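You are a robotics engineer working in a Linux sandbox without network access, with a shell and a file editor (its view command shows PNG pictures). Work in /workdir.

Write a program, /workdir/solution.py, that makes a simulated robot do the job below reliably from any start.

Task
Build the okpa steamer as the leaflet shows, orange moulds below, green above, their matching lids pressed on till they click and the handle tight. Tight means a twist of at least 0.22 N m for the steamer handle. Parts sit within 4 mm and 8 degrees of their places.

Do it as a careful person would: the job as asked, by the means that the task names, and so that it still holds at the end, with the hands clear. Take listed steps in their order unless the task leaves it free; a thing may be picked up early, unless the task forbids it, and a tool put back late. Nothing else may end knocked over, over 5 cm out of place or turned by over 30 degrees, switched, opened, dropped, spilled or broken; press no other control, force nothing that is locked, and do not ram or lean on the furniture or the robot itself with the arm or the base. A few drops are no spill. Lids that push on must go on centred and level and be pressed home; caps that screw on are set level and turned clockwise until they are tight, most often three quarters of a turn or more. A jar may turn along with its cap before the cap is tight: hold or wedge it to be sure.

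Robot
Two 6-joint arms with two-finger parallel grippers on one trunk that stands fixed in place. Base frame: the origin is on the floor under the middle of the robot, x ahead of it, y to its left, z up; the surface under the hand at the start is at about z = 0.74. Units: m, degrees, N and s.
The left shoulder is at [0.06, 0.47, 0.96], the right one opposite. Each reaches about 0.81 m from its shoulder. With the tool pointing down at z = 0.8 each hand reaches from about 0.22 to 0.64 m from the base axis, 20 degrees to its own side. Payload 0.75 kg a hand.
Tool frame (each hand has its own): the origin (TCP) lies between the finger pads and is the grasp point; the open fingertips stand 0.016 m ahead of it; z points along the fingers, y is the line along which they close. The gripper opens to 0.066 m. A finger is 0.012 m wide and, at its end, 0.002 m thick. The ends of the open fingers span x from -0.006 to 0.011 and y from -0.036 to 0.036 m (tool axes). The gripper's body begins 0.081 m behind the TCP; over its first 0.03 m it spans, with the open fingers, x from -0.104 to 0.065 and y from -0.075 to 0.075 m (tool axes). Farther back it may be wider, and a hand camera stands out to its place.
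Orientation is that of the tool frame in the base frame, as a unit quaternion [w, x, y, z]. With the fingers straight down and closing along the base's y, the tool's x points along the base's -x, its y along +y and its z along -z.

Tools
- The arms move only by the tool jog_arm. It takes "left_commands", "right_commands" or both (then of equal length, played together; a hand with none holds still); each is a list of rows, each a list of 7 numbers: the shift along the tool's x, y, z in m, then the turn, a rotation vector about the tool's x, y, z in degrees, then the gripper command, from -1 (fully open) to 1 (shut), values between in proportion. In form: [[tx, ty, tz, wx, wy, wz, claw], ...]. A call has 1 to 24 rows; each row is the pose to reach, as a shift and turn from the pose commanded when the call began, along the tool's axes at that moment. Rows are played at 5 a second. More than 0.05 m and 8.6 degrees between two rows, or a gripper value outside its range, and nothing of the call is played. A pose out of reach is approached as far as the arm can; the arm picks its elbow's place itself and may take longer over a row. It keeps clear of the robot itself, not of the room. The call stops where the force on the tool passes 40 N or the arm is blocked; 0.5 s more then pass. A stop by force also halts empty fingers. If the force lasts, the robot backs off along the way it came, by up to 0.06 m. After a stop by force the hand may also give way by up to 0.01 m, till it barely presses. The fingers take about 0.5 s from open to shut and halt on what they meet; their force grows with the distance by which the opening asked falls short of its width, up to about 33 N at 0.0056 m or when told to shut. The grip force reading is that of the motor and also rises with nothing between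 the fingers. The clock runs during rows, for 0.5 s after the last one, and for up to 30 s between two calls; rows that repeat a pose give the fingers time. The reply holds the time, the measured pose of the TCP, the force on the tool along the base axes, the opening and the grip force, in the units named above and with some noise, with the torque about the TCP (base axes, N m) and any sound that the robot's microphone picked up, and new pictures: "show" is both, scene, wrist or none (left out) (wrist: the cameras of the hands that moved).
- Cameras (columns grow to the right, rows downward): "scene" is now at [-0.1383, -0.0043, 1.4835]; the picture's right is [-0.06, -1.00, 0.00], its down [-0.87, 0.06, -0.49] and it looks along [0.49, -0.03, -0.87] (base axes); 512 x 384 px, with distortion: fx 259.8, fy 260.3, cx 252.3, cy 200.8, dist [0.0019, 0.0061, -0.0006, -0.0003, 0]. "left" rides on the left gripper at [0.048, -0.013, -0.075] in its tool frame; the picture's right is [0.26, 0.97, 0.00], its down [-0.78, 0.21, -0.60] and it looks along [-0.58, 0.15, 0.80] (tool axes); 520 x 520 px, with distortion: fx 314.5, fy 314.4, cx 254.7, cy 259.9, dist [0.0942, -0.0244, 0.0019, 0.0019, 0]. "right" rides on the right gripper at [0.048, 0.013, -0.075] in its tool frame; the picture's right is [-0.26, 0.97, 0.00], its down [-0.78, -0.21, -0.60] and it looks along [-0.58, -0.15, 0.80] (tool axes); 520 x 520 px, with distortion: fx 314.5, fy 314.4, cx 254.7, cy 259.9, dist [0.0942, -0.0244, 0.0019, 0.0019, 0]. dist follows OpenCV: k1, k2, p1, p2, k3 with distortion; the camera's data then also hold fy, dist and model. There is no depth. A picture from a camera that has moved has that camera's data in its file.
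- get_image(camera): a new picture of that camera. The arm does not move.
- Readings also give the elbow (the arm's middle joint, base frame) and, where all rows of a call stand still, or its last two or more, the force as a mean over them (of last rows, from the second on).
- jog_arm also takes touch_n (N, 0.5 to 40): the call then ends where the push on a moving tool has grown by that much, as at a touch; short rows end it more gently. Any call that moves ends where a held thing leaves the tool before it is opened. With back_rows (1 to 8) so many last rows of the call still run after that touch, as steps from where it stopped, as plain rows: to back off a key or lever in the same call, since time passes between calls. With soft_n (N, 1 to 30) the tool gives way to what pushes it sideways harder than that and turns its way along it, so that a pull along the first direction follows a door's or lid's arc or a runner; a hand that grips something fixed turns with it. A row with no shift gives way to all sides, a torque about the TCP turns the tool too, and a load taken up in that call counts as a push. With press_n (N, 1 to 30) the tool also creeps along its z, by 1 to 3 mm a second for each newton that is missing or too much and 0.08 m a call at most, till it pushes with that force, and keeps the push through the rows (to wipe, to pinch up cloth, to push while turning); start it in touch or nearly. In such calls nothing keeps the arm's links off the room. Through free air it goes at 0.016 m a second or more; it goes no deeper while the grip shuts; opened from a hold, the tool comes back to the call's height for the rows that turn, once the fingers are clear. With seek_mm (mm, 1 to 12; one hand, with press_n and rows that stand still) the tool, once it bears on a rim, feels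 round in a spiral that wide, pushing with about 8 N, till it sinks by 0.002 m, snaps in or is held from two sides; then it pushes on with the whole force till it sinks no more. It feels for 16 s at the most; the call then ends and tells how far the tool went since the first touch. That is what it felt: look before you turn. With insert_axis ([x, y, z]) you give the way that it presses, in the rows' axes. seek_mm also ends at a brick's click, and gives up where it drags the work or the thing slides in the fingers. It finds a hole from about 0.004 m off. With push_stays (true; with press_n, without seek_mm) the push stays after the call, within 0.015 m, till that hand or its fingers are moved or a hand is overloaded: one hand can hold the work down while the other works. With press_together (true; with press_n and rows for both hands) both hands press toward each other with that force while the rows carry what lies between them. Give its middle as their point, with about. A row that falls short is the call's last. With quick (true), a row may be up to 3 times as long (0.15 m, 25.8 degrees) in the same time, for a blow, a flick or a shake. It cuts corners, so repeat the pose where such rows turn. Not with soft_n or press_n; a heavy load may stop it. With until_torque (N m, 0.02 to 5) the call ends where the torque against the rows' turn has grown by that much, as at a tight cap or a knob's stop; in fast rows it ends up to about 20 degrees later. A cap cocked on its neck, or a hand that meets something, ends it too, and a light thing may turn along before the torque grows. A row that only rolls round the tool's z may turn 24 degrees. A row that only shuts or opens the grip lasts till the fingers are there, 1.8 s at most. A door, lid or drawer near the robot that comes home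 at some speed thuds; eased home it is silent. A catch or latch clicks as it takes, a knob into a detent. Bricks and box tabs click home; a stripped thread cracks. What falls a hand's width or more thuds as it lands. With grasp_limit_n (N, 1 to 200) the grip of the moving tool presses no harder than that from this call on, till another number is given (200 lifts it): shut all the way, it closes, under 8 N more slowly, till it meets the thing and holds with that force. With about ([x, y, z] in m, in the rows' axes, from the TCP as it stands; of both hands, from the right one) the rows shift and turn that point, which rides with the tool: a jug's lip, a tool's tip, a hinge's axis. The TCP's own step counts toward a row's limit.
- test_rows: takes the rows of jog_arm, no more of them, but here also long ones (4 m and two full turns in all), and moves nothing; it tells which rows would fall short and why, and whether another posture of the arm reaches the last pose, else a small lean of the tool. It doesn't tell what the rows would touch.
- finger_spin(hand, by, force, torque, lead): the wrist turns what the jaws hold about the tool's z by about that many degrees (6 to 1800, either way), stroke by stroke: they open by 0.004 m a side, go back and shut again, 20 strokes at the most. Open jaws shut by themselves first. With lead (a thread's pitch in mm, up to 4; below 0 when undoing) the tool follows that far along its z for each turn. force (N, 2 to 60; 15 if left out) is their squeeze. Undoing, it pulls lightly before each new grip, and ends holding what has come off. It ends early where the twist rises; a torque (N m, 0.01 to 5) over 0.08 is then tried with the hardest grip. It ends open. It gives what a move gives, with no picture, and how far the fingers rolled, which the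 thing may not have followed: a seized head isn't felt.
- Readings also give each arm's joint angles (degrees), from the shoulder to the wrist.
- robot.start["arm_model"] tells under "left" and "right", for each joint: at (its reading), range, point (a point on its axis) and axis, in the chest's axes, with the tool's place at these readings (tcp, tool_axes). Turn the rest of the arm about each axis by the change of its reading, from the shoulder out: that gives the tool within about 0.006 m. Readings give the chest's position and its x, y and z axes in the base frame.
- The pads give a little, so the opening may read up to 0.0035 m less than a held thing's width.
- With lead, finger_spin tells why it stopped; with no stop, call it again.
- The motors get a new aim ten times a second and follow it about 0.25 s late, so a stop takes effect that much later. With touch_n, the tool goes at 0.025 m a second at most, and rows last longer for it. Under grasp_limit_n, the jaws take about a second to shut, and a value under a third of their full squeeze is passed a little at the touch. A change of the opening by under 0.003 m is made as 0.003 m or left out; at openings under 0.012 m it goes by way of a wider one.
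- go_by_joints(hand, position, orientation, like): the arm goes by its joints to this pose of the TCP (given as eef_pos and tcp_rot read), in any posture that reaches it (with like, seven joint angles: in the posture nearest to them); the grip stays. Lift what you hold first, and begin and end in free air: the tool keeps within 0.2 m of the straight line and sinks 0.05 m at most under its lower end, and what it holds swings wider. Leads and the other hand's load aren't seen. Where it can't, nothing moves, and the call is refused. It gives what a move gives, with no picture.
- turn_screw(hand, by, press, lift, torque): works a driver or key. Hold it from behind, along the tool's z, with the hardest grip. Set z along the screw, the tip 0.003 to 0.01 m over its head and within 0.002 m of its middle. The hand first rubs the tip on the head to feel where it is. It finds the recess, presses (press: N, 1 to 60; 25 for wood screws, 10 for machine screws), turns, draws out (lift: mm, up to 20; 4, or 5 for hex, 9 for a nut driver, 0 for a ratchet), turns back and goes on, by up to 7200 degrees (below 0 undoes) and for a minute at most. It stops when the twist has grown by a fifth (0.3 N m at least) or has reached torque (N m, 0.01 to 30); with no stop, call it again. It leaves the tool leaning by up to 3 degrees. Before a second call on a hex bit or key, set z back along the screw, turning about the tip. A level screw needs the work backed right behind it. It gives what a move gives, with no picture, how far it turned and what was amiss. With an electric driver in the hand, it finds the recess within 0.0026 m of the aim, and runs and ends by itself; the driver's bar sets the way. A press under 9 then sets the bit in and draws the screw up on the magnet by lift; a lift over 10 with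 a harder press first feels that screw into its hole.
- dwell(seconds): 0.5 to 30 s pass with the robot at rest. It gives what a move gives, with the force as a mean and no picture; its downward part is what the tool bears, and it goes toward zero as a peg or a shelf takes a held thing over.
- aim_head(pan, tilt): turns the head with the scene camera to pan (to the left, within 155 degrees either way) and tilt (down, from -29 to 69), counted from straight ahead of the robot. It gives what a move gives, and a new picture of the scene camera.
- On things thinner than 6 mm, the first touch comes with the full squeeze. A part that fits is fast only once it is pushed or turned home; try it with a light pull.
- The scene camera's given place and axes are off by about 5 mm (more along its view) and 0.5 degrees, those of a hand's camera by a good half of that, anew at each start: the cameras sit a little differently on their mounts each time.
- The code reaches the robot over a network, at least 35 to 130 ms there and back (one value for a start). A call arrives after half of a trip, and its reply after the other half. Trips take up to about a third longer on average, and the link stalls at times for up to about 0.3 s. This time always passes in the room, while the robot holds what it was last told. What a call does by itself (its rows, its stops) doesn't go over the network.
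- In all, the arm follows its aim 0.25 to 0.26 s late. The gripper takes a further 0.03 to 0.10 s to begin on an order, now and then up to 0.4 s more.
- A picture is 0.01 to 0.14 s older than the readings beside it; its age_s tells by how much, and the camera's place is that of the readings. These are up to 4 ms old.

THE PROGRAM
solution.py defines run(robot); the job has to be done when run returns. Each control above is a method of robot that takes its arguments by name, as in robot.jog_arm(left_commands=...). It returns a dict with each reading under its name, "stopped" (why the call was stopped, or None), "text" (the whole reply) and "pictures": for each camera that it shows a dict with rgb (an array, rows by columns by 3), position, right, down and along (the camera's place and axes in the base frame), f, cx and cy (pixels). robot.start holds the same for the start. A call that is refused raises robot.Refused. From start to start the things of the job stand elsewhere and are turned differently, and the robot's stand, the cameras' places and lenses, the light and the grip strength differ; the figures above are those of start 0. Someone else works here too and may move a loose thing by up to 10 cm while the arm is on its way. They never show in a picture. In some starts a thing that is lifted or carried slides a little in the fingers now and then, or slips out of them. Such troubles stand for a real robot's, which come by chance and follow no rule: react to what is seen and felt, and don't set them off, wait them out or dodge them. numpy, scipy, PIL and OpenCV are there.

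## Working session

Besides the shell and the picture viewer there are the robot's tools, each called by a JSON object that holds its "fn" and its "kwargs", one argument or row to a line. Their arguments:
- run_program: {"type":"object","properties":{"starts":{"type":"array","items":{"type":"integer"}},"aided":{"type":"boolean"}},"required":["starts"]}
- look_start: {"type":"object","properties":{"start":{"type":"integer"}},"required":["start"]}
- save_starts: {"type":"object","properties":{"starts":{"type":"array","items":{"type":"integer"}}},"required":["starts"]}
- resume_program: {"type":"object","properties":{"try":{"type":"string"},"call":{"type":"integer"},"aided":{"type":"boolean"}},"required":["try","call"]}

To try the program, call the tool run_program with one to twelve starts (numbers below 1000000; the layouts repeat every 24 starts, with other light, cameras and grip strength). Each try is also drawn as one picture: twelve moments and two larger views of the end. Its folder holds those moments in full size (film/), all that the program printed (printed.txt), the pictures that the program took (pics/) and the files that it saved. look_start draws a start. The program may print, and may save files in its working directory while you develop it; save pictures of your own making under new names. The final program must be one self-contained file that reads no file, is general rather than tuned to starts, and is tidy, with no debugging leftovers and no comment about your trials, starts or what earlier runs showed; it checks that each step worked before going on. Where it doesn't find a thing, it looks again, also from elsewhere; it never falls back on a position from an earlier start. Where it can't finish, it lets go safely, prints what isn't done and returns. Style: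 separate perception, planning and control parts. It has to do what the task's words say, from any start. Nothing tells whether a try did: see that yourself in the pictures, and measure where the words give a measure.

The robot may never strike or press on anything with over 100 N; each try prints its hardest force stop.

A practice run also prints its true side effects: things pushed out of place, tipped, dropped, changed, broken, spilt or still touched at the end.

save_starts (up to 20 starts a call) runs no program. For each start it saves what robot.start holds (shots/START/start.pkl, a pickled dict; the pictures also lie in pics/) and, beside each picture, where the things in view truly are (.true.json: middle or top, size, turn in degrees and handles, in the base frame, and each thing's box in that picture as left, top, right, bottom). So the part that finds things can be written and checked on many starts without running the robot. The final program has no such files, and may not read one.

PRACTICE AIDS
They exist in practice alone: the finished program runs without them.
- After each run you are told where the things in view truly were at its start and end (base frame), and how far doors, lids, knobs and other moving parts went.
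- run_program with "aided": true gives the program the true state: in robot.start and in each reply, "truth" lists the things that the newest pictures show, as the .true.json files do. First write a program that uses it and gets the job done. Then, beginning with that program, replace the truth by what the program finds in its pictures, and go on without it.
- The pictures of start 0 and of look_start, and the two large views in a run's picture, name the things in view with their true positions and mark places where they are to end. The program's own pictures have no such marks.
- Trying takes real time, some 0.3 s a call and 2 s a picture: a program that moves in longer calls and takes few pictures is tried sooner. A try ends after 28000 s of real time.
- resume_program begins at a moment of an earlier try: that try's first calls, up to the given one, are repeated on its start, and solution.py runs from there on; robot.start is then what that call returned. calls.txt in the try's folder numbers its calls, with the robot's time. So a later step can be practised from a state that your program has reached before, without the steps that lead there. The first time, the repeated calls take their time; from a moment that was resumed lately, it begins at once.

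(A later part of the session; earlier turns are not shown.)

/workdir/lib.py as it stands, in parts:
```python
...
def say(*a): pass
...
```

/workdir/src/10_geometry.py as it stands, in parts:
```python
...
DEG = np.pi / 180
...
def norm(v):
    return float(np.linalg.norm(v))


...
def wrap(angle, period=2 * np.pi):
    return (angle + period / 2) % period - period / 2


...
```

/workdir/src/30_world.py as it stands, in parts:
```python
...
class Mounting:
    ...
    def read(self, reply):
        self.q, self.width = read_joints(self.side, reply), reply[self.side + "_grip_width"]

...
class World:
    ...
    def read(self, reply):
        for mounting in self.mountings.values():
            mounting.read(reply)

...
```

{"fn": "run_program", "kwargs": {
  "starts": [261,256,249,263,242,244,247,250,251,252,259,260],
  "aided": true
}}

```text
start 261: the program ran to its end; ended at 2740 s after 1319 calls; force stops 0; side effects: none; picture: runs/026_start261/film.png
truly, at the start (base frame, m): steamer foot middle [0.511, -0.022, 0.815], turned -81.0 degrees; steamer tier middle [0.558, 0.345, 0.761], turned -87.0 degrees; orange mould middle [0.334, 0.492, 0.764], turned -137.0 degrees; orange mould middle [0.434, 0.193, 0.773], turned -162.0 degrees; orange mould middle [0.361, 0.057, 0.764], turned -98.0 degrees; steamer tier middle [0.609, -0.378, 0.761], turned 0.0 degrees; green mould middle [0.354, -0.315, 0.773], turned 91.0 degrees; green mould middle [0.361, -0.526, 0.764], turned 140.0 degrees; green mould middle [0.308, -0.2, 0.77], turned -81.0 degrees; spacer tube middle [0.294, 0.302, 0.765], turned -110.0 degrees; orange lid middle [0.635, 0.156, 0.758], turned -102.0 degrees; orange lid middle [0.546, 0.196, 0.761], turned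 -87.0 degrees; orange lid middle [0.343, 0.221, 0.761], turned 143.0 degrees; green lid middle [0.556, -0.175, 0.761], turned -75.0 degrees; green lid middle [0.339, -0.088, 0.752], turned -42.0 degrees; green lid middle [0.443, -0.177, 0.761], turned -90.0 degrees
truly, at the end (base frame, m): steamer foot middle [0.493, -0.03, 0.815], turned -90.0 degrees; steamer tier middle [0.493, -0.03, 0.861], turned -39.0 degrees; orange mould middle [0.531, 0.016, 0.779], turned -37.0 degrees; orange mould middle [0.433, -0.02, 0.779], turned 174.0 degrees; steamer tier middle [0.493, -0.029, 0.786], turned 80.0 degrees; green mould middle [0.433, -0.021, 0.854], turned 107.0 degrees; green mould middle [0.514, -0.085, 0.854], turned 26.0 degrees; green mould middle [0.53, 0.018, 0.854], turned -23.0 degrees; orange lid middle [0.433, -0.02, 0.809], turned -125.0 degrees; orange lid middle [0.531, 0.016, 0.809], turned -111.0 degrees; green lid middle [0.514, -0.085, 0.884], turned -93.0 degrees; green lid middle [0.53, 0.018, 0.884], turned -16.0 degrees; green lid middle [0.433, -0.021, 0.884], turned -108.0 degrees; steamer handle middle [0.493, -0.03, 0.908], turned -17.0 degrees; upper tier board middle [0.485, -0.285, 0.744], turned -90.0 degrees; lower tier board middle [0.497, 0.302, 0.744], turned -87.0 degrees
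The steamer is built and its handle is tight.
calls 1320 real 6642 cpu 295 MB 224

start 256: the program ran to its end; ended at 2558 s after 1279 calls; force stops 0; side effects: none; picture: runs/026_start256/film.png
truly, at the start (base frame, m): steamer foot middle [0.502, -0.03, 0.815], turned -138.0 degrees; steamer tier middle [0.482, 0.39, 0.761], turned 119.0 degrees; orange mould middle [0.288, 0.463, 0.764], turned -57.0 degrees; orange mould middle [0.305, 0.338, 0.773], turned -14.0 degrees; orange mould middle [0.283, -0.12, 0.764], turned -59.0 degrees; steamer tier middle [0.579, -0.425, 0.761], turned 160.0 degrees; green mould middle [0.393, -0.41, 0.773], turned 50.0 degrees; green mould middle [0.364, -0.53, 0.764], turned 23.0 degrees; green mould middle [0.291, -0.228, 0.773], turned -179.0 degrees; spacer tube middle [0.38, 0.143, 0.774], turned -123.0 degrees; orange lid middle [0.593, 0.153, 0.761], turned 66.0 degrees; orange lid middle [0.329, -0.022, 0.752], turned 3.0 degrees; orange lid middle [0.3, 0.125, 0.761], turned 122.0 degrees; green lid middle [0.565, -0.208, 0.761], turned 0.0 degrees; green lid middle [0.41, -0.218, 0.761], turned 107.0 degrees; green lid middle [0.692, -0.18, 0.752], turned 87.0 degrees
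truly, at the end (base frame, m): steamer foot middle [0.492, -0.043, 0.815], turned -141.0 degrees; steamer tier middle [0.491, -0.043, 0.861], turned -36.0 degrees; orange mould middle [0.525, 0.006, 0.779], turned 7.0 degrees; orange mould middle [0.431, -0.039, 0.779], turned -100.0 degrees; steamer tier middle [0.491, -0.044, 0.786], turned -154.0 degrees; green mould middle [0.515, -0.098, 0.854], turned 78.0 degrees; green mould middle [0.526, 0.005, 0.854], turned -42.0 degrees; green mould middle [0.432, -0.037, 0.854], turned 178.0 degrees; orange lid middle [0.525, 0.006, 0.809], turned 49.0 degrees; orange lid middle [0.431, -0.039, 0.809], turned 12.0 degrees; green lid middle [0.515, -0.098, 0.884], turned -5.0 degrees; green lid middle [0.432, -0.037, 0.884], turned 114.0 degrees; green lid middle [0.526, 0.005, 0.884], turned 105.0 degrees; steamer handle middle [0.492, -0.043, 0.908], turned -162.0 degrees; upper tier board middle [0.435, -0.335, 0.744], turned -90.0 degrees; lower tier board middle [0.432, 0.258, 0.744], turned -89.0 degrees
The steamer is built and its handle is tight.
calls 1280 real 6369 cpu 265 MB 230

start 249: the program ran to its end; ended at 2558 s after 1249 calls; force stops 0; side effects: none; picture: runs/026_start249/film.png
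truly, at the start (base frame, m): steamer foot middle [0.515, 0.01, 0.815], turned -90.0 degrees; steamer tier middle [0.56, 0.424, 0.761], turned -152.0 degrees; orange mould middle [0.367, 0.46, 0.77], turned 11.0 degrees; orange mould middle [0.338, 0.331, 0.773], turned 158.0 degrees; orange mould middle [0.361, 0.186, 0.773], turned 70.0 degrees; steamer tier middle [0.6, -0.342, 0.761], turned -101.0 degrees; green mould middle [0.378, -0.413, 0.773], turned -176.0 degrees; green mould middle [0.348, 0.029, 0.764], turned -31.0 degrees; green mould middle [0.402, -0.277, 0.773], turned 58.0 degrees; spacer tube middle [0.295, 0.206, 0.765], turned 136.0 degrees; orange lid middle [0.681, 0.102, 0.752], turned 95.0 degrees; orange lid middle [0.529, 0.2, 0.761], turned -90.0 degrees; orange lid middle [0.45, 0.159, 0.759], turned 24.0 degrees; green lid middle [0.656, -0.161, 0.759], turned -39.0 degrees; green lid middle [0.547, -0.165, 0.761], turned -133.0 degrees; green lid middle [0.443, -0.177, 0.761], turned -90.0 degrees
truly, at the end (base frame, m): steamer foot middle [0.496, 0.039, 0.815], turned -107.0 degrees; steamer tier middle [0.496, 0.04, 0.861], turned 62.0 degrees; orange mould middle [0.545, 0.075, 0.779], turned -128.0 degrees; orange mould middle [0.441, 0.065, 0.779], turned 73.0 degrees; orange mould middle [0.501, -0.02, 0.779], turned 72.0 degrees; steamer tier middle [0.496, 0.04, 0.786], turned -54.0 degrees; green mould middle [0.498, -0.021, 0.854], turned 52.0 degrees; green mould middle [0.547, 0.072, 0.854], turned -29.0 degrees; green mould middle [0.443, 0.068, 0.854], turned 78.0 degrees; orange lid middle [0.545, 0.075, 0.809], turned 36.0 degrees; orange lid middle [0.441, 0.065, 0.809], turned -150.0 degrees; green lid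 middle [0.547, 0.072, 0.884], turned -55.0 degrees; green lid middle [0.498, -0.021, 0.884], turned -159.0 degrees; green lid middle [0.443, 0.068, 0.884], turned -72.0 degrees; steamer handle middle [0.496, 0.039, 0.908], turned -152.0 degrees; lower tier board middle [0.486, 0.308, 0.744], turned -90.0 degrees
The steamer is built and its handle is tight.
calls 1250 real 6328 cpu 270 MB 218

start 263: the program ran to its end; ended at 3068 s after 1465 calls; force stops 0; side effects: none; picture: runs/026_start263/film.png
truly, at the start (base frame, m): steamer foot middle [0.512, 0.03, 0.815], turned -88.0 degrees; steamer tier middle [0.562, 0.398, 0.761], turned -88.0 degrees; orange mould middle [0.307, 0.417, 0.77], turned -142.0 degrees; orange mould middle [0.35, 0.179, 0.773], turned 98.0 degrees; orange mould middle [0.343, 0.069, 0.764], turned -15.0 degrees; steamer tier middle [0.574, -0.388, 0.761], turned -99.0 degrees; green mould middle [0.375, -0.512, 0.764], turned -63.0 degrees; green mould middle [0.309, -0.322, 0.77], turned 2.0 degrees; green mould middle [0.384, -0.189, 0.773], turned 12.0 degrees; spacer tube middle [0.417, 0.312, 0.774], turned -165.0 degrees; orange lid middle [0.648, 0.226, 0.761], turned -133.0 degrees; orange lid middle [0.529, 0.197, 0.761], turned -90.0 degrees; orange lid middle [0.403, 0.412, 0.761], turned 6.0 degrees; green lid middle [0.746, -0.224, 0.752], turned -57.0 degrees; green lid middle [0.36, -0.057, 0.752], turned 38.0 degrees; green lid middle [0.562, -0.139, 0.759], turned 34.0 degrees
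truly, at the end (base frame, m): steamer foot middle [0.506, 0.048, 0.815], turned -112.0 degrees; steamer tier middle [0.507, 0.048, 0.786], turned 149.0 degrees; orange mould middle [0.477, 0.101, 0.779], turned 65.0 degrees; orange mould middle [0.476, -0.003, 0.779], turned -66.0 degrees; steamer tier middle [0.506, 0.048, 0.861], turned 29.0 degrees; green mould middle [0.476, -0.003, 0.854], turned 65.0 degrees; green mould middle [0.478, 0.1, 0.854], turned 158.0 degrees; green mould middle [0.566, 0.047, 0.854], turned -9.0 degrees; orange lid middle [0.477, 0.101, 0.809], turned -138.0 degrees; orange lid middle [0.476, -0.003, 0.809], turned 160.0 degrees; green lid middle [0.478, 0.1, 0.884], turned 23.0 degrees; green lid middle [0.566, 0.047, 0.884], turned 35.0 degrees; green lid middle [0.476, -0.003, 0.884], turned -24.0 degrees; steamer handle middle [0.506, 0.048, 0.908], turned 167.0 degrees; lower tier board middle [0.485, 0.305, 0.744], turned -90.0 degrees; upper tier board middle [0.485, -0.285, 0.744], turned -90.0 degrees
The steamer is built and its handle is tight.
calls 1466 real 6983 cpu 329 MB 244

start 242: the program ran to its end; ended at 2618 s after 1283 calls; force stops 0; side effects: none; picture: runs/026_start242/film.png
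truly, at the start (base frame, m): steamer foot middle [0.515, 0.01, 0.815], turned -90.0 degrees; steamer tier middle [0.557, 0.316, 0.761], turned -87.0 degrees; orange mould middle [0.458, 0.547, 0.764], turned -69.0 degrees; orange mould middle [0.348, 0.04, 0.764], turned -3.0 degrees; orange mould middle [0.338, 0.254, 0.773], turned -46.0 degrees; steamer tier middle [0.607, -0.371, 0.761], turned -25.0 degrees; green mould middle [0.357, -0.385, 0.773], turned -90.0 degrees; green mould middle [0.422, -0.48, 0.764], turned 43.0 degrees; green mould middle [0.344, -0.169, 0.773], turned -99.0 degrees; spacer tube middle [0.357, 0.09, 0.751], turned -171.0 degrees; orange lid middle [0.629, 0.171, 0.761], turned -87.0 degrees; orange lid middle [0.543, 0.167, 0.761], turned -87.0 degrees; orange lid middle [0.366, -0.033, 0.752], turned 72.0 degrees; green lid middle [0.671, -0.074, 0.752], turned -87.0 degrees; green lid middle [0.562, -0.138, 0.759], turned 119.0 degrees; green lid middle [0.453, -0.132, 0.758], turned 174.0 degrees
truly, at the end (base frame, m): steamer foot middle [0.501, 0.029, 0.815], turned -97.0 degrees; steamer tier middle [0.501, 0.029, 0.861], turned -60.0 degrees; orange mould middle [0.449, 0.059, 0.779], turned -164.0 degrees; orange mould middle [0.502, -0.032, 0.779], turned -29.0 degrees; orange mould middle [0.553, 0.059, 0.779], turned 93.0 degrees; steamer tier middle [0.502, 0.029, 0.786], turned 61.0 degrees; green mould middle [0.501, -0.03, 0.854], turned 175.0 degrees; green mould middle [0.449, 0.06, 0.854], turned -169.0 degrees; green mould middle [0.554, 0.059, 0.854], turned -81.0 degrees; orange lid middle [0.449, 0.059, 0.809], turned -144.0 degrees; green lid middle [0.449, 0.06, 0.884], turned -163.0 degrees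; green lid middle [0.554, 0.059, 0.884], turned 106.0 degrees; green lid middle [0.501, -0.03, 0.884], turned 153.0 degrees; steamer handle middle [0.501, 0.029, 0.908], turned 164.0 degrees; upper tier board middle [0.485, -0.285, 0.744], turned -90.0 degrees; lower tier board middle [0.494, 0.273, 0.744], turned -87.0 degrees
The steamer is built and its handle is tight.
calls 1284 real 6593 cpu 413 MB 236

start 244: the program ran to its end; ended at 2792 s after 1359 calls; force stops 1, the hardest at 40 N; side effects: none; picture: runs/026_start244/film.png
truly, at the start (base frame, m): steamer foot middle [0.557, 0.062, 0.815], turned -102.0 degrees; steamer tier middle [0.553, 0.392, 0.761], turned 0.0 degrees; orange mould middle [0.343, 0.202, 0.768], turned 0.0 degrees; orange mould middle [0.396, 0.585, 0.764], turned -61.0 degrees; orange mould middle [0.363, 0.47, 0.773], turned -152.0 degrees; steamer tier middle [0.6, -0.311, 0.761], turned -24.0 degrees; green mould middle [0.373, -0.392, 0.77], turned -96.0 degrees; green mould middle [0.321, -0.25, 0.773], turned 147.0 degrees; green mould middle [0.299, -0.144, 0.77], turned 59.0 degrees; spacer tube middle [0.37, 0.346, 0.774], turned 82.0 degrees; orange lid middle [0.647, 0.22, 0.757], turned 176.0 degrees; orange lid middle [0.538, 0.234, 0.761], turned -59.0 degrees; orange lid middle [0.426, 0.231, 0.761], turned 67.0 degrees; green lid middle [0.377, 0.073, 0.752], turned 144.0 degrees; green lid middle [0.527, -0.088, 0.758], turned 98.0 degrees; green lid middle [0.429, -0.302, 0.761], turned 0.0 degrees
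truly, at the end (base frame, m): steamer foot middle [0.519, 0.099, 0.815], turned -126.0 degrees; steamer tier middle [0.519, 0.099, 0.786], turned 30.0 degrees; orange mould middle [0.489, 0.047, 0.779], turned -48.0 degrees; orange mould middle [0.489, 0.152, 0.779], turned -168.0 degrees; steamer tier middle [0.519, 0.099, 0.861], turned -89.0 degrees; green mould middle [0.49, 0.046, 0.854], turned 84.0 degrees; green mould middle [0.489, 0.152, 0.854], turned -67.0 degrees; green mould middle [0.58, 0.1, 0.854], turned 85.0 degrees; orange lid middle [0.489, 0.152, 0.809], turned -112.0 degrees; orange lid middle [0.489, 0.047, 0.809], turned 167.0 degrees; green lid middle [0.58, 0.1, 0.884], turned 63.0 degrees; green lid middle [0.49, 0.046, 0.884], turned 52.0 degrees; green lid middle [0.489, 0.152, 0.884], turned -106.0 degrees; steamer handle middle [0.519, 0.099, 0.908], turned -147.0 degrees; lower tier board middle [0.472, 0.358, 0.744], turned -93.0 degrees; upper tier board middle [0.478, -0.238, 0.744], turned -89.0 degrees
The steamer is built and its handle is tight.
calls 1360 real 6477 cpu 263 MB 242

start 247: the program ran to its end; ended at 2497 s after 1228 calls; force stops 0; side effects: none; picture: runs/026_start247/film.png
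truly, at the start (base frame, m): steamer foot middle [0.507, 0.006, 0.815], turned -90.0 degrees; steamer tier middle [0.549, 0.345, 0.761], turned -90.0 degrees; orange mould middle [0.326, 0.119, 0.764], turned -160.0 degrees; orange mould middle [0.394, 0.247, 0.773], turned -175.0 degrees; orange mould middle [0.453, 0.15, 0.769], turned -160.0 degrees; steamer tier middle [0.599, -0.36, 0.761], turned 110.0 degrees; green mould middle [0.311, -0.444, 0.768], turned 161.0 degrees; green mould middle [0.419, -0.509, 0.764], turned 145.0 degrees; green mould middle [0.344, -0.042, 0.764], turned 78.0 degrees; spacer tube middle [0.466, 0.502, 0.765], turned -87.0 degrees; orange lid middle [0.64, 0.175, 0.761], turned -105.0 degrees; orange lid middle [0.669, -0.073, 0.752], turned -61.0 degrees; orange lid middle [0.349, 0.037, 0.752], turned 95.0 degrees; green lid middle [0.666, -0.174, 0.757], turned -131.0 degrees; green lid middle [0.528, -0.14, 0.76], turned 160.0 degrees; green lid middle [0.348, -0.294, 0.761], turned -39.0 degrees
truly, at the end (base frame, m): steamer foot middle [0.489, 0.008, 0.815], turned -104.0 degrees; steamer tier middle [0.489, 0.007, 0.861], turned -168.0 degrees; orange mould middle [0.432, 0.026, 0.779], turned 157.0 degrees; orange mould middle [0.533, 0.048, 0.779], turned 169.0 degrees; steamer tier middle [0.489, 0.008, 0.786], turned -167.0 degrees; green mould middle [0.501, -0.052, 0.854], turned 13.0 degrees; green mould middle [0.432, 0.026, 0.854], turned -163.0 degrees; green mould middle [0.533, 0.047, 0.854], turned -21.0 degrees; orange lid middle [0.533, 0.048, 0.809], turned -134.0 degrees; orange lid middle [0.432, 0.026, 0.809], turned 83.0 degrees; green lid middle [0.533, 0.047, 0.884], turned 152.0 degrees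; green lid middle [0.501, -0.052, 0.884], turned 114.0 degrees; green lid middle [0.432, 0.026, 0.884], turned 22.0 degrees; steamer handle middle [0.489, 0.008, 0.908], turned 117.0 degrees; lower tier board middle [0.485, 0.305, 0.744], turned -90.0 degrees; upper tier board middle [0.485, -0.285, 0.744], turned -90.0 degrees
The steamer is built and its handle is tight.
calls 1229 real 6225 cpu 264 MB 231

start 250: the program ran to its end; ended at 1153 s after 415 calls; force stops 0; side effects: none; picture: runs/026_start250/film.png
truly, at the start (base frame, m): steamer foot middle [0.512, 0.042, 0.815], turned -92.0 degrees; steamer tier middle [0.501, 0.483, 0.761], turned -125.0 degrees; orange mould middle [0.324, 0.51, 0.768], turned 168.0 degrees; orange mould middle [0.297, 0.36, 0.773], turned -91.0 degrees; orange mould middle [0.298, 0.246, 0.773], turned -21.0 degrees; steamer tier middle [0.536, -0.275, 0.761], turned 178.0 degrees; green mould middle [0.337, -0.39, 0.77], turned -58.0 degrees; green mould middle [0.277, -0.046, 0.764], turned -169.0 degrees; green mould middle [0.372, -0.032, 0.764], turned 176.0 degrees; spacer tube middle [0.294, 0.052, 0.765], turned 61.0 degrees; orange lid middle [0.576, 0.211, 0.761], turned -48.0 degrees; orange lid middle [0.333, 0.13, 0.752], turned 48.0 degrees; orange lid middle [0.445, 0.211, 0.761], turned 105.0 degrees; green lid middle [0.565, -0.133, 0.761], turned -91.0 degrees; green lid middle [0.47, -0.114, 0.761], turned 138.0 degrees; green lid middle [0.335, -0.243, 0.761], turned 130.0 degrees
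truly, at the end (base frame, m): steamer foot middle [0.511, 0.042, 0.815], turned -92.0 degrees; steamer tier middle [0.511, 0.042, 0.786], turned -77.0 degrees; orange mould middle [0.57, 0.056, 0.779], turned -87.0 degrees; orange mould middle [0.483, -0.014, 0.798], turned -120.0 degrees; orange mould middle [0.47, 0.086, 0.779], turned -64.0 degrees; steamer tier middle [0.536, -0.275, 0.761], turned 178.0 degrees; green mould middle [0.337, -0.39, 0.77], turned -58.0 degrees; green mould middle [0.277, -0.046, 0.764], turned -169.0 degrees; green mould middle [0.372, -0.032, 0.764], turned 176.0 degrees; spacer tube middle [0.294, 0.052, 0.765], turned 61.0 degrees; orange lid middle [0.57, 0.056, 0.809], turned -111.0 degrees; orange lid middle [0.513, -0.018, 0.793], turned -97.0 degrees; orange lid middle [0.47, 0.086, 0.809], turned 110.0 degrees; green lid middle [0.565, -0.133, 0.761], turned -91.0 degrees; green lid middle [0.47, -0.114, 0.761], turned 138.0 degrees; green lid middle [0.335, -0.243, 0.761], turned 130.0 degrees
Stopped because no orange mould can be found.  Not built in: tier (1), orange mould (1), orange lid (1), spacer (1), green mould (3), green lid (3), handle (1).  The handle is not tight.
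calls 416 real 2676 cpu 569 MB 234

start 251: the program ran to its end; ended at 1256 s after 436 calls; force stops 0; side effects: none; picture: runs/026_start251/film.png
truly, at the start (base frame, m): steamer foot middle [0.564, 0.022, 0.815], turned -69.0 degrees; steamer tier middle [0.582, 0.41, 0.761], turned -177.0 degrees; orange mould middle [0.303, 0.418, 0.769], turned 68.0 degrees; orange mould middle [0.4, 0.37, 0.773], turned -106.0 degrees; orange mould middle [0.331, 0.27, 0.773], turned 146.0 degrees; steamer tier middle [0.617, -0.34, 0.761], turned 160.0 degrees; green mould middle [0.437, -0.396, 0.773], turned 92.0 degrees; green mould middle [0.374, -0.275, 0.773], turned -14.0 degrees; green mould middle [0.392, -0.191, 0.773], turned -96.0 degrees; spacer tube middle [0.678, 0.193, 0.765], turned -137.0 degrees; orange lid middle [0.606, 0.252, 0.761], turned 71.0 degrees; orange lid middle [0.374, 0.158, 0.759], turned 165.0 degrees; orange lid middle [0.353, 0.058, 0.752], turned -26.0 degrees; green lid middle [0.317, -0.034, 0.752], turned -178.0 degrees; green lid middle [0.697, -0.162, 0.759], turned -47.0 degrees; green lid middle [0.481, -0.168, 0.761], turned -96.0 degrees
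truly, at the end (base frame, m): steamer foot middle [0.565, 0.021, 0.815], turned -69.0 degrees; steamer tier middle [0.565, 0.021, 0.787], turned -137.0 degrees; orange mould middle [0.605, -0.022, 0.778], turned -4.0 degrees; orange mould middle [0.506, 0.008, 0.778], turned -92.0 degrees; orange mould middle [0.693, 0.048, 0.778], turned -4.0 degrees; steamer tier middle [0.617, -0.34, 0.761], turned 160.0 degrees; green mould middle [0.437, -0.396, 0.773], turned 92.0 degrees; green mould middle [0.374, -0.275, 0.773], turned -14.0 degrees; green mould middle [0.392, -0.191, 0.773], turned -96.0 degrees; spacer tube middle [0.678, 0.193, 0.765], turned -137.0 degrees; orange lid middle [0.506, 0.007, 0.809], turned 54.0 degrees; orange lid middle [0.695, 0.065, 0.754], turned 95.0 degrees; orange lid middle [0.604, -0.023, 0.808], turned -18.0 degrees; green lid middle [0.317, -0.034, 0.752], turned -178.0 degrees; green lid middle [0.697, -0.162, 0.759], turned -47.0 degrees; green lid middle [0.481, -0.168, 0.761], turned -96.0 degrees
Stopped because no orange mould can be found.  Not built in: tier (1), orange mould (1), orange lid (1), spacer (1), green mould (3), green lid (3), handle (1).  The handle is not tight.
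calls 437 real 2740 cpu 598 MB 230

start 252: the program ran to its end; ended at 2820 s after 1335 calls; force stops 0; side effects: none; picture: runs/026_start252/film.png
truly, at the start (base frame, m): steamer foot middle [0.456, 0.057, 0.815], turned -86.0 degrees; steamer tier middle [0.53, 0.401, 0.761], turned -177.0 degrees; orange mould middle [0.332, 0.506, 0.77], turned -46.0 degrees; orange mould middle [0.336, 0.363, 0.773], turned 1.0 degrees; orange mould middle [0.307, 0.279, 0.773], turned -90.0 degrees; steamer tier middle [0.531, -0.359, 0.761], turned 23.0 degrees; green mould middle [0.336, -0.365, 0.773], turned 58.0 degrees; green mould middle [0.258, -0.225, 0.77], turned -12.0 degrees; green mould middle [0.3, -0.11, 0.773], turned -80.0 degrees; spacer tube middle [0.606, 0.121, 0.765], turned 121.0 degrees; orange lid middle [0.565, 0.247, 0.761], turned -90.0 degrees; orange lid middle [0.384, 0.207, 0.759], turned 100.0 degrees; orange lid middle [0.307, 0.104, 0.752], turned 49.0 degrees; green lid middle [0.64, -0.026, 0.752], turned -22.0 degrees; green lid middle [0.532, -0.097, 0.761], turned 128.0 degrees; green lid middle [0.312, -0.021, 0.752], turned -173.0 degrees
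truly, at the end (base frame, m): steamer foot middle [0.44, 0.066, 0.815], turned -89.0 degrees; steamer tier middle [0.44, 0.066, 0.786], turned 163.0 degrees; orange mould middle [0.405, 0.025, 0.803], turned 80.0 degrees; orange mould middle [0.399, 0.11, 0.779], turned -75.0 degrees; steamer tier middle [0.44, 0.066, 0.861], turned 166.0 degrees; green mould middle [0.398, 0.109, 0.854], turned -116.0 degrees; green mould middle [0.426, 0.008, 0.854], turned -125.0 degrees; green mould middle [0.497, 0.082, 0.854], turned -39.0 degrees; orange lid middle [0.399, 0.11, 0.809], turned -127.0 degrees; orange lid middle [0.394, 0.05, 0.815], turned 16.0 degrees; green lid middle [0.497, 0.082, 0.884], turned -34.0 degrees; green lid middle [0.426, 0.008, 0.884], turned 112.0 degrees; green lid middle [0.398, 0.109, 0.884], turned 174.0 degrees; steamer handle middle [0.44, 0.066, 0.908], turned 3.0 degrees; lower tier board middle [0.435, 0.355, 0.744], turned -90.0 degrees; upper tier board middle [0.437, -0.236, 0.744], turned -88.0 degrees
Stopped because the closed lower tier has lost a mould.  Not built in: orange mould (1), orange lid (1).  The handle is tight.
calls 1336 real 6865 cpu 329 MB 232

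start 259: the program ran to its end; ended at 2684 s after 1293 calls; force stops 0; side effects: none; picture: runs/026_start259/film.png
truly, at the start (base frame, m): steamer foot middle [0.531, 0.002, 0.815], turned -92.0 degrees; steamer tier middle [0.551, 0.34, 0.761], turned -93.0 degrees; orange mould middle [0.321, 0.476, 0.764], turned -86.0 degrees; orange mould middle [0.364, 0.368, 0.773], turned 150.0 degrees; orange mould middle [0.345, 0.261, 0.773], turned -169.0 degrees; steamer tier middle [0.549, -0.325, 0.761], turned -90.0 degrees; green mould middle [0.336, -0.438, 0.77], turned -58.0 degrees; green mould middle [0.365, -0.253, 0.773], turned 90.0 degrees; green mould middle [0.383, 0.041, 0.764], turned -142.0 degrees; spacer tube middle [0.429, 0.343, 0.774], turned 9.0 degrees; orange lid middle [0.652, 0.141, 0.757], turned -3.0 degrees; orange lid middle [0.458, 0.178, 0.761], turned 135.0 degrees; orange lid middle [0.32, 0.157, 0.757], turned 153.0 degrees; green lid middle [0.631, -0.134, 0.758], turned -180.0 degrees; green lid middle [0.444, -0.179, 0.761], turned -6.0 degrees; green lid middle [0.371, -0.067, 0.752], turned -157.0 degrees
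truly, at the end (base frame, m): steamer foot middle [0.511, -0.012, 0.815], turned -106.0 degrees; steamer tier middle [0.511, -0.012, 0.861], turned -51.0 degrees; orange mould middle [0.558, 0.025, 0.779], turned -2.0 degrees; orange mould middle [0.455, 0.01, 0.779], turned 143.0 degrees; steamer tier middle [0.511, -0.012, 0.786], turned -171.0 degrees; green mould middle [0.454, 0.01, 0.854], turned 68.0 degrees; green mould middle [0.52, -0.071, 0.854], turned 114.0 degrees; green mould middle [0.557, 0.026, 0.854], turned -153.0 degrees; orange lid middle [0.558, 0.025, 0.809], turned -14.0 degrees; orange lid middle [0.455, 0.01, 0.809], turned 106.0 degrees; green lid middle [0.52, -0.071, 0.884], turned 118.0 degrees; green lid middle [0.454, 0.01, 0.884], turned 23.0 degrees; green lid middle [0.557, 0.026, 0.884], turned -165.0 degrees; steamer handle middle [0.511, -0.012, 0.908], turned 178.0 degrees; lower tier board middle [0.486, 0.303, 0.744], turned -93.0 degrees; upper tier board middle [0.485, -0.285, 0.744], turned -90.0 degrees
The steamer is built and its handle is tight.
calls 1294 real 6498 cpu 284 MB 222

start 260: the program ran to its end; ended at 2733 s after 1326 calls; force stops 0; side effects: none; picture: runs/026_start260/film.png
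truly, at the start (base frame, m): steamer foot middle [0.465, 0.01, 0.815], turned -90.0 degrees; steamer tier middle [0.511, 0.368, 0.761], turned -158.0 degrees; orange mould middle [0.429, 0.147, 0.77], turned -9.0 degrees; orange mould middle [0.455, 0.545, 0.764], turned -110.0 degrees; orange mould middle [0.311, 0.295, 0.773], turned 128.0 degrees; steamer tier middle [0.423, -0.356, 0.761], turned 89.0 degrees; green mould middle [0.391, -0.524, 0.764], turned 74.0 degrees; green mould middle [0.29, -0.118, 0.768], turned -135.0 degrees; green mould middle [0.579, -0.299, 0.773], turned 69.0 degrees; spacer tube middle [0.628, 0.08, 0.765], turned 42.0 degrees; orange lid middle [0.554, 0.189, 0.761], turned -91.0 degrees; orange lid middle [0.303, 0.067, 0.752], turned 136.0 degrees; orange lid middle [0.277, -0.021, 0.752], turned 168.0 degrees; green lid middle [0.717, -0.151, 0.752], turned -94.0 degrees; green lid middle [0.555, -0.175, 0.761], turned -152.0 degrees; green lid middle [0.446, -0.153, 0.761], turned -137.0 degrees
truly, at the end (base frame, m): steamer foot middle [0.466, 0.025, 0.815], turned -116.0 degrees; steamer tier middle [0.466, 0.025, 0.786], turned 132.0 degrees; orange mould middle [0.421, -0.016, 0.779], turned -8.0 degrees; orange mould middle [0.453, 0.084, 0.779], turned -169.0 degrees; steamer tier middle [0.466, 0.025, 0.861], turned 11.0 degrees; green mould middle [0.42, -0.014, 0.854], turned 78.0 degrees; green mould middle [0.454, 0.084, 0.854], turned -154.0 degrees; green mould middle [0.522, 0.006, 0.854], turned 93.0 degrees; orange lid middle [0.421, -0.016, 0.809], turned 84.0 degrees; orange lid middle [0.453, 0.084, 0.809], turned 154.0 degrees; green lid middle [0.522, 0.006, 0.884], turned -66.0 degrees;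 green lid middle [0.454, 0.084, 0.884], turned -134.0 degrees; green lid middle [0.42, -0.014, 0.884], turned -161.0 degrees; steamer handle middle [0.466, 0.025, 0.908], turned 160.0 degrees; lower tier board middle [0.425, 0.298, 0.744], turned -91.0 degrees; upper tier board middle [0.435, -0.282, 0.744], turned -91.0 degrees
The steamer is built and its handle is tight.
calls 1327 real 6651 cpu 288 MB 224
```

```bash
cd /workdir && export OMP_NUM_THREADS=1; python t30.py 026 | cut -c1-900
```

```text
026_start242 ['o0 #209-217 orange lid dy24 t0', 'o0 #236-243 orange lid dy-43 t0', 'o2 #236-243 orange lid dy27 t0', 'g0 #385-393 green lid dy16 t0', 'g1 #451-466 align dy-10 t0']
026_start244 ['o0 #271-279 orange lid dy-9 t0', 'o2 #271-279 orange lid dy-15 t0', 'g2 #499-506 green lid dy13 t0', 'g0 #499-506 green lid dy13 t0', 'g1 #517-535 align dy-13 t0', 'g2 #1277-1291 TIGHT dy-28 t0', 'g0 #1277-1291 TIGHT dy-12 t0']
026_start247 ['g0 #351-359 green lid dy-10 t0', 'g2 #371-380 green lid dy-14 t0', 'g0 #397-405 green lid dy-11 t0', 'g1 #617-648 TIGHT dy-89 t0']
026_start249 ['o1 #185-193 orange lid dy-9 t0', 'g1 #366-374 green lid dy16 t0', 'g2 #366-374 green lid dy25 t0', 'g1 #386-394 green lid dy-11 t0', 'g0 #428-443 align dy9 t0', 'g1 #994-1006 TIGHT dy3 t12']
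026_start250 []
026_start251 ['o0 #216-224 orange lid dy-11 t0']
026_start252 ['o1 #870-911 TIGHT dy11 t0', 'g0 #1302-1312 TIGHT dy-12 t0']
026_start256 ['o0 #163-171 orange lid dy9 t0', 'o2 #187-194 orange lid dy22 t0', 'g2 #413-421 green lid dy-16 t0']
026_start259 ['o1 #222-231 orange lid dy-18 t0', 'o0 #248-256 orange lid dy10 t0', 'g1 #427-434 green lid dy9 t0', 'g0 #427-434 green lid dy15 t0', 'g0 #447-456 green lid dy-18 t0', 'g1 #470-485 align dy9 t0', 'g2 #1032-1046 TIGHT dy-12 t0']
026_start260 ['o0 #187-195 orange lid dy-11 t0', 'o1 #187-195 orange lid dy23 t0', 'o0 #213-221 orange lid dy-12 t0', 'o2 #213-221 orange lid dy-10 t0', 'g0 #408-416 green lid dy12 t0', 'g2 #408-416 green lid dy9 t0', 'g0 #429-436 green lid dy-20 t0', 'g1 #449-464 align dy-13 t0', 'o1 #1140-1157 TIGHT dy-15 t0']
026_start261 []
026_start263 ['o0 #252-260 orange lid dy-13 t0', 'g1 #487-495 green lid dy-9 t0', 'g0 #487-495 green lid dy-20 t0', 'g2 #487-495 green lid dy11 t0', 'g1 #543-550 then green dy-15 t0']
```

```bash
cd /workdir && for s in 250 251; do echo == $s; grep -n "" runs/026_start$s/say.txt | grep -v "  look .* \[\] " | sed -n '/orange lid/,$p' | cut -d: -f2- | cut -c1-170 | awk '/=====/{n++} n>=2' | head -48; done
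```

```text
== 250
#100 ===== orange mould left 0.1
#102   look ['l'] [('orange mould', 0)] 2
#108 find_again orange mould [0.38 0.26 0.75] was [0.3  0.25 0.75]
#108 SETBACK Setback('the orange mould is not where it was')
#108 ===== orange mould left 0.0
#111 approach orange mould left lean 0 roll 0 moved [-1.   0.   0.5 -0.1  0.2 -0. ]
#113 pick err [-0.2  1.1 -0.7  0.1  0.1  0. ]
#114 width 0.0528
#116 grip change [-0.5  0.  -0.5 -0.   0.   0. ] 0.9331030327046319
#119 hover [ -0.9  -0.9 150.2  -0.1   0.   -0. ]
#126 entry [-0.9  0.9 23.9  0.1  0.2 -0. ] [-0.8  1.1 24.   0.2  0.1  0. ]
#128 dip [0. 0.] [ 0.9 -0.3 21.3] [ 0.5 -0.4 16.8]
#129 down [-0.1 -0.1  0.6  0.2  0.1 -0. ]
#130 pushed 2 [ 0.8 -0.2 -0.8  0.  -0.1  0. ] [2.9, -3.6, 7.1] 0.0528 []
#134 released [ 0.1 -0.2  0.7 -0.   0.3 -0. ] 0.9152033573681375
#134 ===== orange mould left 0.2
#137 approach orange mould left lean 45 roll -0 moved [ 0.3  0.   0.7 -0.1 -0.3  0.1]
#139 pick err [-1.1  0.4  0.3 -0.2  0.4 -0.3]
#140 width 0.0528
#142 grip change [ 0.3  0.2 -0.2 -0.2  0.  -0.2] 0.9492327769543871
#145 hover [  0.7  -2.6 151.8  -0.   -0.2  -0. ]
#148 entry [-0.4 -0.1 24.5 -0.2  0.1 -0. ] [-0.7  0.3 24.3 -0.   0.1 -0. ]
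#150 dip [0. 0.] [-0.1 -0.1 18.8] [-2.8  2.1 13.1]
#151 down [ 1.4 -1.2  2.1 -0.2 -0.4  0. ]
#152 pushed 2 [ 1.3 -0.6  0.4 -0.1 -0.4  0. ] [-8.0, 4.9, 5.1] 0.0528 []
#156 released [ 0.7  0.   0.8  0.1 -0.1  0. ] 0.9005967342371028
#156 ===== orange mould left 1.6
#159 approach orange mould left lean 45 roll -0 moved [-0.2 -0.7 -0.3 -0.4  0.3  0. ]
#161 pick err [-1.   0.1  0.   0.1  0.6 -0.1]
#162 width 0.0528
#164 grip change [ 0.4  0.2 -0.1 -0.2 -0.  -0.3] 0.9612072029530689
#168 hover [  0.3   1.9 150.4  -0.1   0.3   0. ]
#171 entry [ 0.6 -0.5 27.6 -0.3 -0.2  0. ] [ 0.6 -0.7 27.6 -0.5 -0.3  0. ]
#173 dip [0. 0.] [ 0.1 -0.9 20.2] [-0.6 -1.1 17.1]
#174 down [-1.2  0.7  0.3  0.4  0.2 -0. ]
#175 pushed 2 [-0.3 -0.1  0.1 -0.  -0.1 -0. ] [0.7, -1.6, 5.3] 0.0528 []
#179 released [-0.1  0.3  1.1 -0.   0.3  0. ] 0.9418907743986128
#179 ===== orange lid left 0.0
#182 approach orange lid left lean 15 roll 0 moved [-0.7  0.3  0.6 -0.2 -0.1 -0. ]
#184 pick err [ 0.7 -0.7  0.6 -0.1 -0.1  0. ]
#185 width 0.0162
#187 grip change [-0.2 -0.  -0.9 -0.   0.2  0. ] 0.8779616128084959
#190 hover [ -0.5  -1.3 110.   -0.2  -0.   -0. ]
#193 entry [-0.5  0.4  9.9  0.2  0.2 -0. ] [-0.5  0.4  9.4  0.1  0.  -0. ]
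#194 down [-0.6  0.1  0.9 -0.1 -0.1  0. ]
#195 pushed 8 [-1.7  1.3 -1.9  0.2  0.2 -0. ] [-0.3, 0.5, 11.8] 0.0162 []
#196 pushed 8 [-1.8  1.4 -2.6  0.3  0.2 -0. ] [-4.2, 4.3, 19.2] 0.0162 []
#197 pushed 3 [-1.9  1.8 -3.9  0.3  0.3 -0. ] [-2.4, 2.5, 20.6] 0.0162 ['heard: snap']
== 251
#77 ===== orange mould left 0.6
#80 approach orange mould left lean 25 roll 0 moved [ 2.4 -0.2  0.8 -0.8 -3.6  0. ]
#83 pick err [-0.3  0.9 -0.7 -0.1  0.3  0.2]
#84 width 0.0529
#86 grip change [-0.6  0.3 -0.3 -0.3 -0.2  0.1] 0.7653497629104719
#89 hover [  1.1  -0.4 151.6   0.2   0.1   0. ]
#93 entry [-0.6 -0.1 24.1  0.3  0.2  0. ] [-0.4 -0.2 24.1  0.1  0.   0. ]
#95 dip [0. 0.] [ 0.4 -0.3 20.9] [-1.7  2.2 14.4]
#96 down [ 0.3 -0.2  0.8  0.1  0.   0. ]
#97 pushed 2 [ 0.8 -0.8 -0.2 -0.1 -0.2 -0. ] [-4.7, 4.5, 3.3] 0.0529 []
#101 released [ 0.5 -0.3  1.1 -0.2  0.5 -0. ] 0.83027533888424
#101 ===== orange mould left 1.0
#103 approach orange mould left lean 45 roll -0 moved [-0.   0.1 -0.2 -0.2  0.1  0. ]
#106 pick err [ 0.4 -0.6  0.3 -0.  -0.2  0.1]
#107 width 0.0517
#109 grip change [-0.1  0.2 -0.4 -0.2 -0.  -0.2] 0.943696974808431
#112 hover [  1.8  -1.9 153.1  -0.3  -0.1  -0. ]
#115 entry [ 0.5  0.4 26.4 -0.  -0.  -0. ] [ 0.5 -0.  26.7  0.1 -0.1  0. ]
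#117 dip [0. 0.] [ 1.1 -1.4 21.5] [-0.1 -0.3 15. ]
#118 down [-0.7 -0.7 -0.1 -0.2  0.1 -0. ]
#119 pushed 2 [-0.3 -0.6 -0.4 -0.2  0.2 -0. ] [1.4, -1.5, 4.8] 0.0517 []
#123 released [-0.3 -1.   0.7 -0.1  0.5  0. ] 0.8881633631549567
#123 ===== orange mould left inf
#123 relay orange mould [0.31 0.42 0.75] left 0.1
#126 approach orange mould left lean 25 roll -0 moved [ 0.9  0.3  0.8  0.6 -0.6  0.2]
#128 pick err [ 0.3  0.1  0.4 -0.1  0.3 -0.2]
#129 width 0.0517
#131 grip change [ 0.7 -0.3  0.2  0.4  0.5  0.2] 0.9838444673631591
#135 stop orange mould [0.31 0.12 0.74] tilt 0
#140 entry [-1.1  1.8 15.3  0.4  0.3  0. ] [-1.2  2.  15.2  0.6  0.4 -0. ]
#141 down [-0.3  0.7 -0.6  0.2  0.1 -0. ]
#142 pushed 1 [-0.3  0.8 -0.7  0.2  0.1  0. ] [1.1, -2.0, 6.5] 0.0517 []
#146 released [-0.4 -0.5 -0.5 -0.4  0.2  0. ] 0.9276125185096349
#146 ===== then orange mould right 0.4
#153 approach orange mould right lean 40 roll 0 moved [-0.2 -0.1 -0.2  0.4 -0.3  0. ]
#157 pick err [-0.1 -0.2 -0.2 -0.1  0.1 -0.1]
#158 width 0.0529
#160 grip change [-0.3  0.2 -0.2 -0.1  0.1  0.1] 0.5981908061757943
#164 hover [  1.5  -0.9 162.9   0.6  -0.9   0. ]
#167 entry [-0.2  0.1 25.1  0.2  0.1  0. ] [-0.   0.6 25.3  0.3  0.   0. ]
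#169 dip [0. 0.] [ 0.   0.1 17.4] [-0.4 -1.3 14.5]
#170 down [-0.4 -0.4  0.7 -0.   0.1 -0. ]
#171 pushed 2 [ 0.3  0.9  0.   0.4 -0.2  0. ] [0.0, 0.5, 6.1] 0.0529 []
#175 released [-1.2 -0.3  0.8 -0.1  0.4 -0. ] 0.8226334925478329
#175 ===== orange lid left 0.1
#177 approach orange lid left lean 35 roll -0 moved [ 0.4 -0.1  0.3  0.2  0.1  0. ]
#180 pick err [ 0.2  0.  -0.2  0.1  0.1  0. ]
#181 width 0.0163
```

```bash
cd /workdir && export OMP_NUM_THREADS=1 && for s in 250 251; do echo == $s; awk '/===== orange lid/{n++} n>=1' runs/026_start$s/say.txt | grep -v "  look .* \[\] \|approach\|pick err\|width\|grip change\|hover" | cut -c1-150 | head -32; done
```

```text
== 250
#179 ===== orange lid left 0.0
#193 entry [-0.5  0.4  9.9  0.2  0.2 -0. ] [-0.5  0.4  9.4  0.1  0.  -0. ]
#194 down [-0.6  0.1  0.9 -0.1 -0.1  0. ]
#195 pushed 8 [-1.7  1.3 -1.9  0.2  0.2 -0. ] [-0.3, 0.5, 11.8] 0.0162 []
#196 pushed 8 [-1.8  1.4 -2.6  0.3  0.2 -0. ] [-4.2, 4.3, 19.2] 0.0162 []
#197 pushed 3 [-1.9  1.8 -3.9  0.3  0.3 -0. ] [-2.4, 2.5, 20.6] 0.0162 ['heard: snap']
#201 released [-0.2  0.3 -0.4  0.2 -0.3 -0. ] 0.8151138212599942
#201 ===== orange lid right 0.5
#217 entry [-0.9 -0.4  8.9 -0.1  0.2  0. ] [-0.7 -0.4  8.5 -0.2  0.4  0. ]
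#218 down [ 0.5  0.5  0.6  0.2 -0.1 -0. ]
#219 pushed 8 [ 0.2 -0.2 -1.9  0.   0.1  0. ] [-1.0, -0.2, 12.2] 0.0162 []
#220 pushed 8 [ 0.6 -0.3 -2.4  0.1  0.  -0. ] [-0.1, 0.3, 19.4] 0.0162 []
#221 pushed 3 [ 0.4 -0.8 -3.4  0.1  0.1  0. ] [3.8, 3.3, 21.9] 0.0165 ['heard: snap']
#225 released [ 0.2 -0.  -0.5  0.3 -0.3 -0. ] 0.7960237250849532
#225 ===== orange lid left 0.6
#247 entry [ 1.  -0.3 10.2 -0.  -0.2  0. ] [ 0.2 -0.4 10.1  0.  -0.  -0. ]
#248 down [-0.2 -0.5  1.1  0.  -0.   0. ]
#249 pushed 8 [ 0.2 -0.2 -2.2 -0.4 -0.1  0. ] [9.0, -4.8, 11.0] 0.0162 []
#250 pushed 8 [ 0.3  0.9 -3.1 -0.2 -0.1  0. ] [2.0, -1.2, 18.7] 0.0162 []
#251 pushed 3 [ 0.4  1.1 -3.9 -0.2  0.   0. ] [4.6, -2.3, 20.2] 0.0162 ['heard: snap']
#255   look ['r', 'l'] [('orange lid', 0)] 7
#255 released [-0.1 -0.  -0.1  0.1 -0.3 -0. ] 0.8465857358221626
#265 inspect orange mould [0.63, 0.81, 0.78, 0.82, 0.71, 0.83, 0.72, 0.81] 161 161
#265 inspect orange mould [0, 0, 0, 0] 209 194
#265 inspect orange mould [0.75, 0.78, 0.73, 0.81, 0.69, 0.76, 0.73, 0.79] 212 212
#271 find_again orange mould None was [ 0.49 -0.01  0.76]
#271 survey for ['orange mould', 'orange lid']
#326 lead orange mould [0.28 0.39 0.77] 1
#326 survey for ['orange mould', 'orange lid']
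#371 survey for ['orange mould', 'orange lid']
== 251
#175 ===== orange lid left 0.1
#196 entry [-0.2 -1.  11.1 -0.2  0.1  0. ] [-0.3 -1.2 11.3  0.   0.1  0. ]
#197 down [ 0.6  0.5  0.9  0.1 -0.1 -0. ]
#198 pushed 8 [ 1.2  1.2 -1.5 -0.3  0.   0. ] [-5.5, 3.5, 10.4] 0.0163 []
#199 pushed 8 [ 1.3  1.6 -3.4 -0.3  0.2  0. ] [-1.7, 0.9, 16.2] 0.0163 ['heard: snap']
#203 released [ 0.3  0.4 -0.4 -0.1 -0.3  0. ] 0.8299568588265444
#203 ===== orange lid left 0.2
#216 entry [ 0.8  0.8 10.3  0.2  0.1  0. ] [ 0.8  0.6 10.   0.1 -0.1 -0. ]
#217 down [ 0.1  0.2  1.2  0.2 -0.1 -0. ]
#218 pushed 8 [-0.9  0.7 -1.8  0.2  0.1 -0. ] [-4.9, 5.4, 10.4] 0.0163 []
#219 pushed 8 [-1.1  0.4 -3.   0.2 -0.  -0. ] [-4.7, 4.1, 18.2] 0.0163 []
#220 pushed 3 [-1.2  0.4 -4.1  0.2  0.  -0. ] [-0.4, 0.1, 19.2] 0.0163 ['heard: snap']
#224   look ['r', 'l'] [('orange lid', 0)] 6
#224 released [ 0.2 -0.1 -0.5  0.2 -0.3  0. ] 0.8400031274835792
#224 ===== orange lid right 0.9
#237   look ['l', 'r'] [('orange lid', 0)] 7
#240   look ['l', 'r'] [('orange lid', 0)] 7
#240 entry [-0.1 -0.1 11.4 -0.  -0.   0. ] [-0.  -0.3 11.4 -0.1 -0.1  0. ]
#241 down [ 0.5  0.3  1.3  0.1 -0.1 -0. ]
#242 pushed 8 [ 0.7  0.4 -1.   0.3 -0.1 -0. ] [-6.4, -4.8, 9.7] 0.0163 []
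#243 pushed 8 [ 1.2  0.3 -2.5  0.2  0.2 -0. ] [-10.3, -6.7, 18.6] 0.0163 []
#244 pushed 3 [ 1.2  0.6 -3.1  0.6  0.3 -0. ] [2.2, 1.4, 20.7] 0.0163 ['heard: snap']
#248   look ['l', 'r'] [('orange lid', 0)] 7
#248 released [ 0.4  0.4 -0.4  0.7 -1.1 -0. ] 0.8049757223925914
#257 inspect orange mould [0.69, 0.82, 0.72, 0.79, 0.7, 0.79, 0.71, 0.78] 219 219
#257 inspect orange mould [0.59, 0.82, 0.69, 0.83, 0.63, 0.77, 0.7, 0.76] 178 178
#257 inspect orange mould [0, 0, 0, 0] 195 1
#263 find_again orange mould None was [0.59 0.08 0.76]
#263 survey for ['orange mould', 'orange lid']
#321 lead orange mould [0.69 0.05 0.78] 1
#321 survey for ['orange mould', 'orange lid']
#377 lead orange mould [0.69 0.05 0.78] 1
```

```bash
cd /workdir && export OMP_NUM_THREADS=1 && cat > t34.py <<'E'
from lib import *
import collections
N=collections.defaultdict(lambda:[0,0,0,0,0])
for d in sorted(glob.glob('runs/026*')):
    log,notes=pickle.load(open(d+'/log.pkl','rb'));S=open(d+'/say.txt').read().split('\n')
    num=lambda l:int(l.split()[0][1:])
    ph=[(num(l),'normal' if ' stroke' in l or 'end' in l else l.split()[2]) for l in S if l.startswith('#') and ('KICK' in l or ' stroke' in l)]
    if not ph: continue
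    last={};out=[]
    for i,(n,k,r) in enumerate(log):
        if i<ph[0][0] or not(isinstance(r,dict) and r.get('pictures') and r.get('truth')): continue
        T=r['truth'];phase=[p for j,p in ph if j<i or j==ph[0][0]][-1]
        for col,z in(('orange',.786),('green',.861)):
            tier=[t for t in T if t['name']=='steamer tier' and abs(t['centre'][2]-z)<.003]
            if not tier: continue
            c=np.array(tier[0]['centre']);y=tier[0]['yaw']
            for t in T:
                v=np.array(t['centre'])-c
                if t['name']==col+' mould' and 0.03<norm(v[:2])<.08 and v[2]<.03:
                    h=int(round((np.arctan2(v[1],v[0])/DEG-y-90)/120))%3;rel=t['yaw']-y
                    o=last.get((col,h));last[col,h]=(rel,i,r['time_s'],t['tilt'])
                    if o and o[3]<3:
                        dy=abs(wrap(rel-o[0],360));e=N[phase];e[0]+=1;e[1]+=r['time_s']-o[2];e[2]+=dy>=3;e[3]+=dy>=8;e[4]+=t['tilt']>3
                        if dy>=4 or t['tilt']>3: out.append('%s %s%d #%d dy%d t%d'%(phase,col[0],h,i,dy,t['tilt']))
    print(d[-3:],out)
for k,v in sorted(N.items()): print(k,np.round(v).astype(int))
E
python t34.py
```

```text
242 []
244 ['normal o1 #1249 dy4 t0', 'normal g2 #1291 dy28 t0', 'normal g1 #1291 dy6 t0', 'normal g0 #1291 dy12 t0', 'normal o1 #1344 dy4 t0']
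247 ['fast g2 #648 dy5 t0', 'fast g1 #648 dy89 t0', 'normal g2 #1212 dy6 t0']
249 ['normal o2 #1006 dy23 t52', 'normal g1 #1006 dy3 t12', 'normal g2 #1006 dy7 t0', 'normal g0 #1006 dy7 t0', 'normal g0 #1020 dy5 t0', 'normal g2 #1034 dy6 t0', 'normal g0 #1034 dy4 t0']
252 ['normal o1 #557 dy4 t0', 'normal o0 #589 dy57 t71', 'gentle o1 #911 dy11 t0', 'normal g0 #1312 dy12 t0']
256 []
259 ['fast g2 #724 dy7 t0', 'normal g2 #1046 dy12 t0']
260 ['fast g1 #641 dy4 t0', 'fast g0 #703 dy5 t0', 'normal g1 #1123 dy5 t0', 'normal o1 #1157 dy15 t0']
261 ['fast g1 #688 dy5 t0', 'fast o2 #719 dy8 t0']
263 ['normal o0 #1231 dy6 t0']
fast [  290 12452     9     2     0]
gentle [  290 19054     1     1     0]
normal [ 1670 38707    27     7     3]
turn [  406 13578     0     0     0]
```

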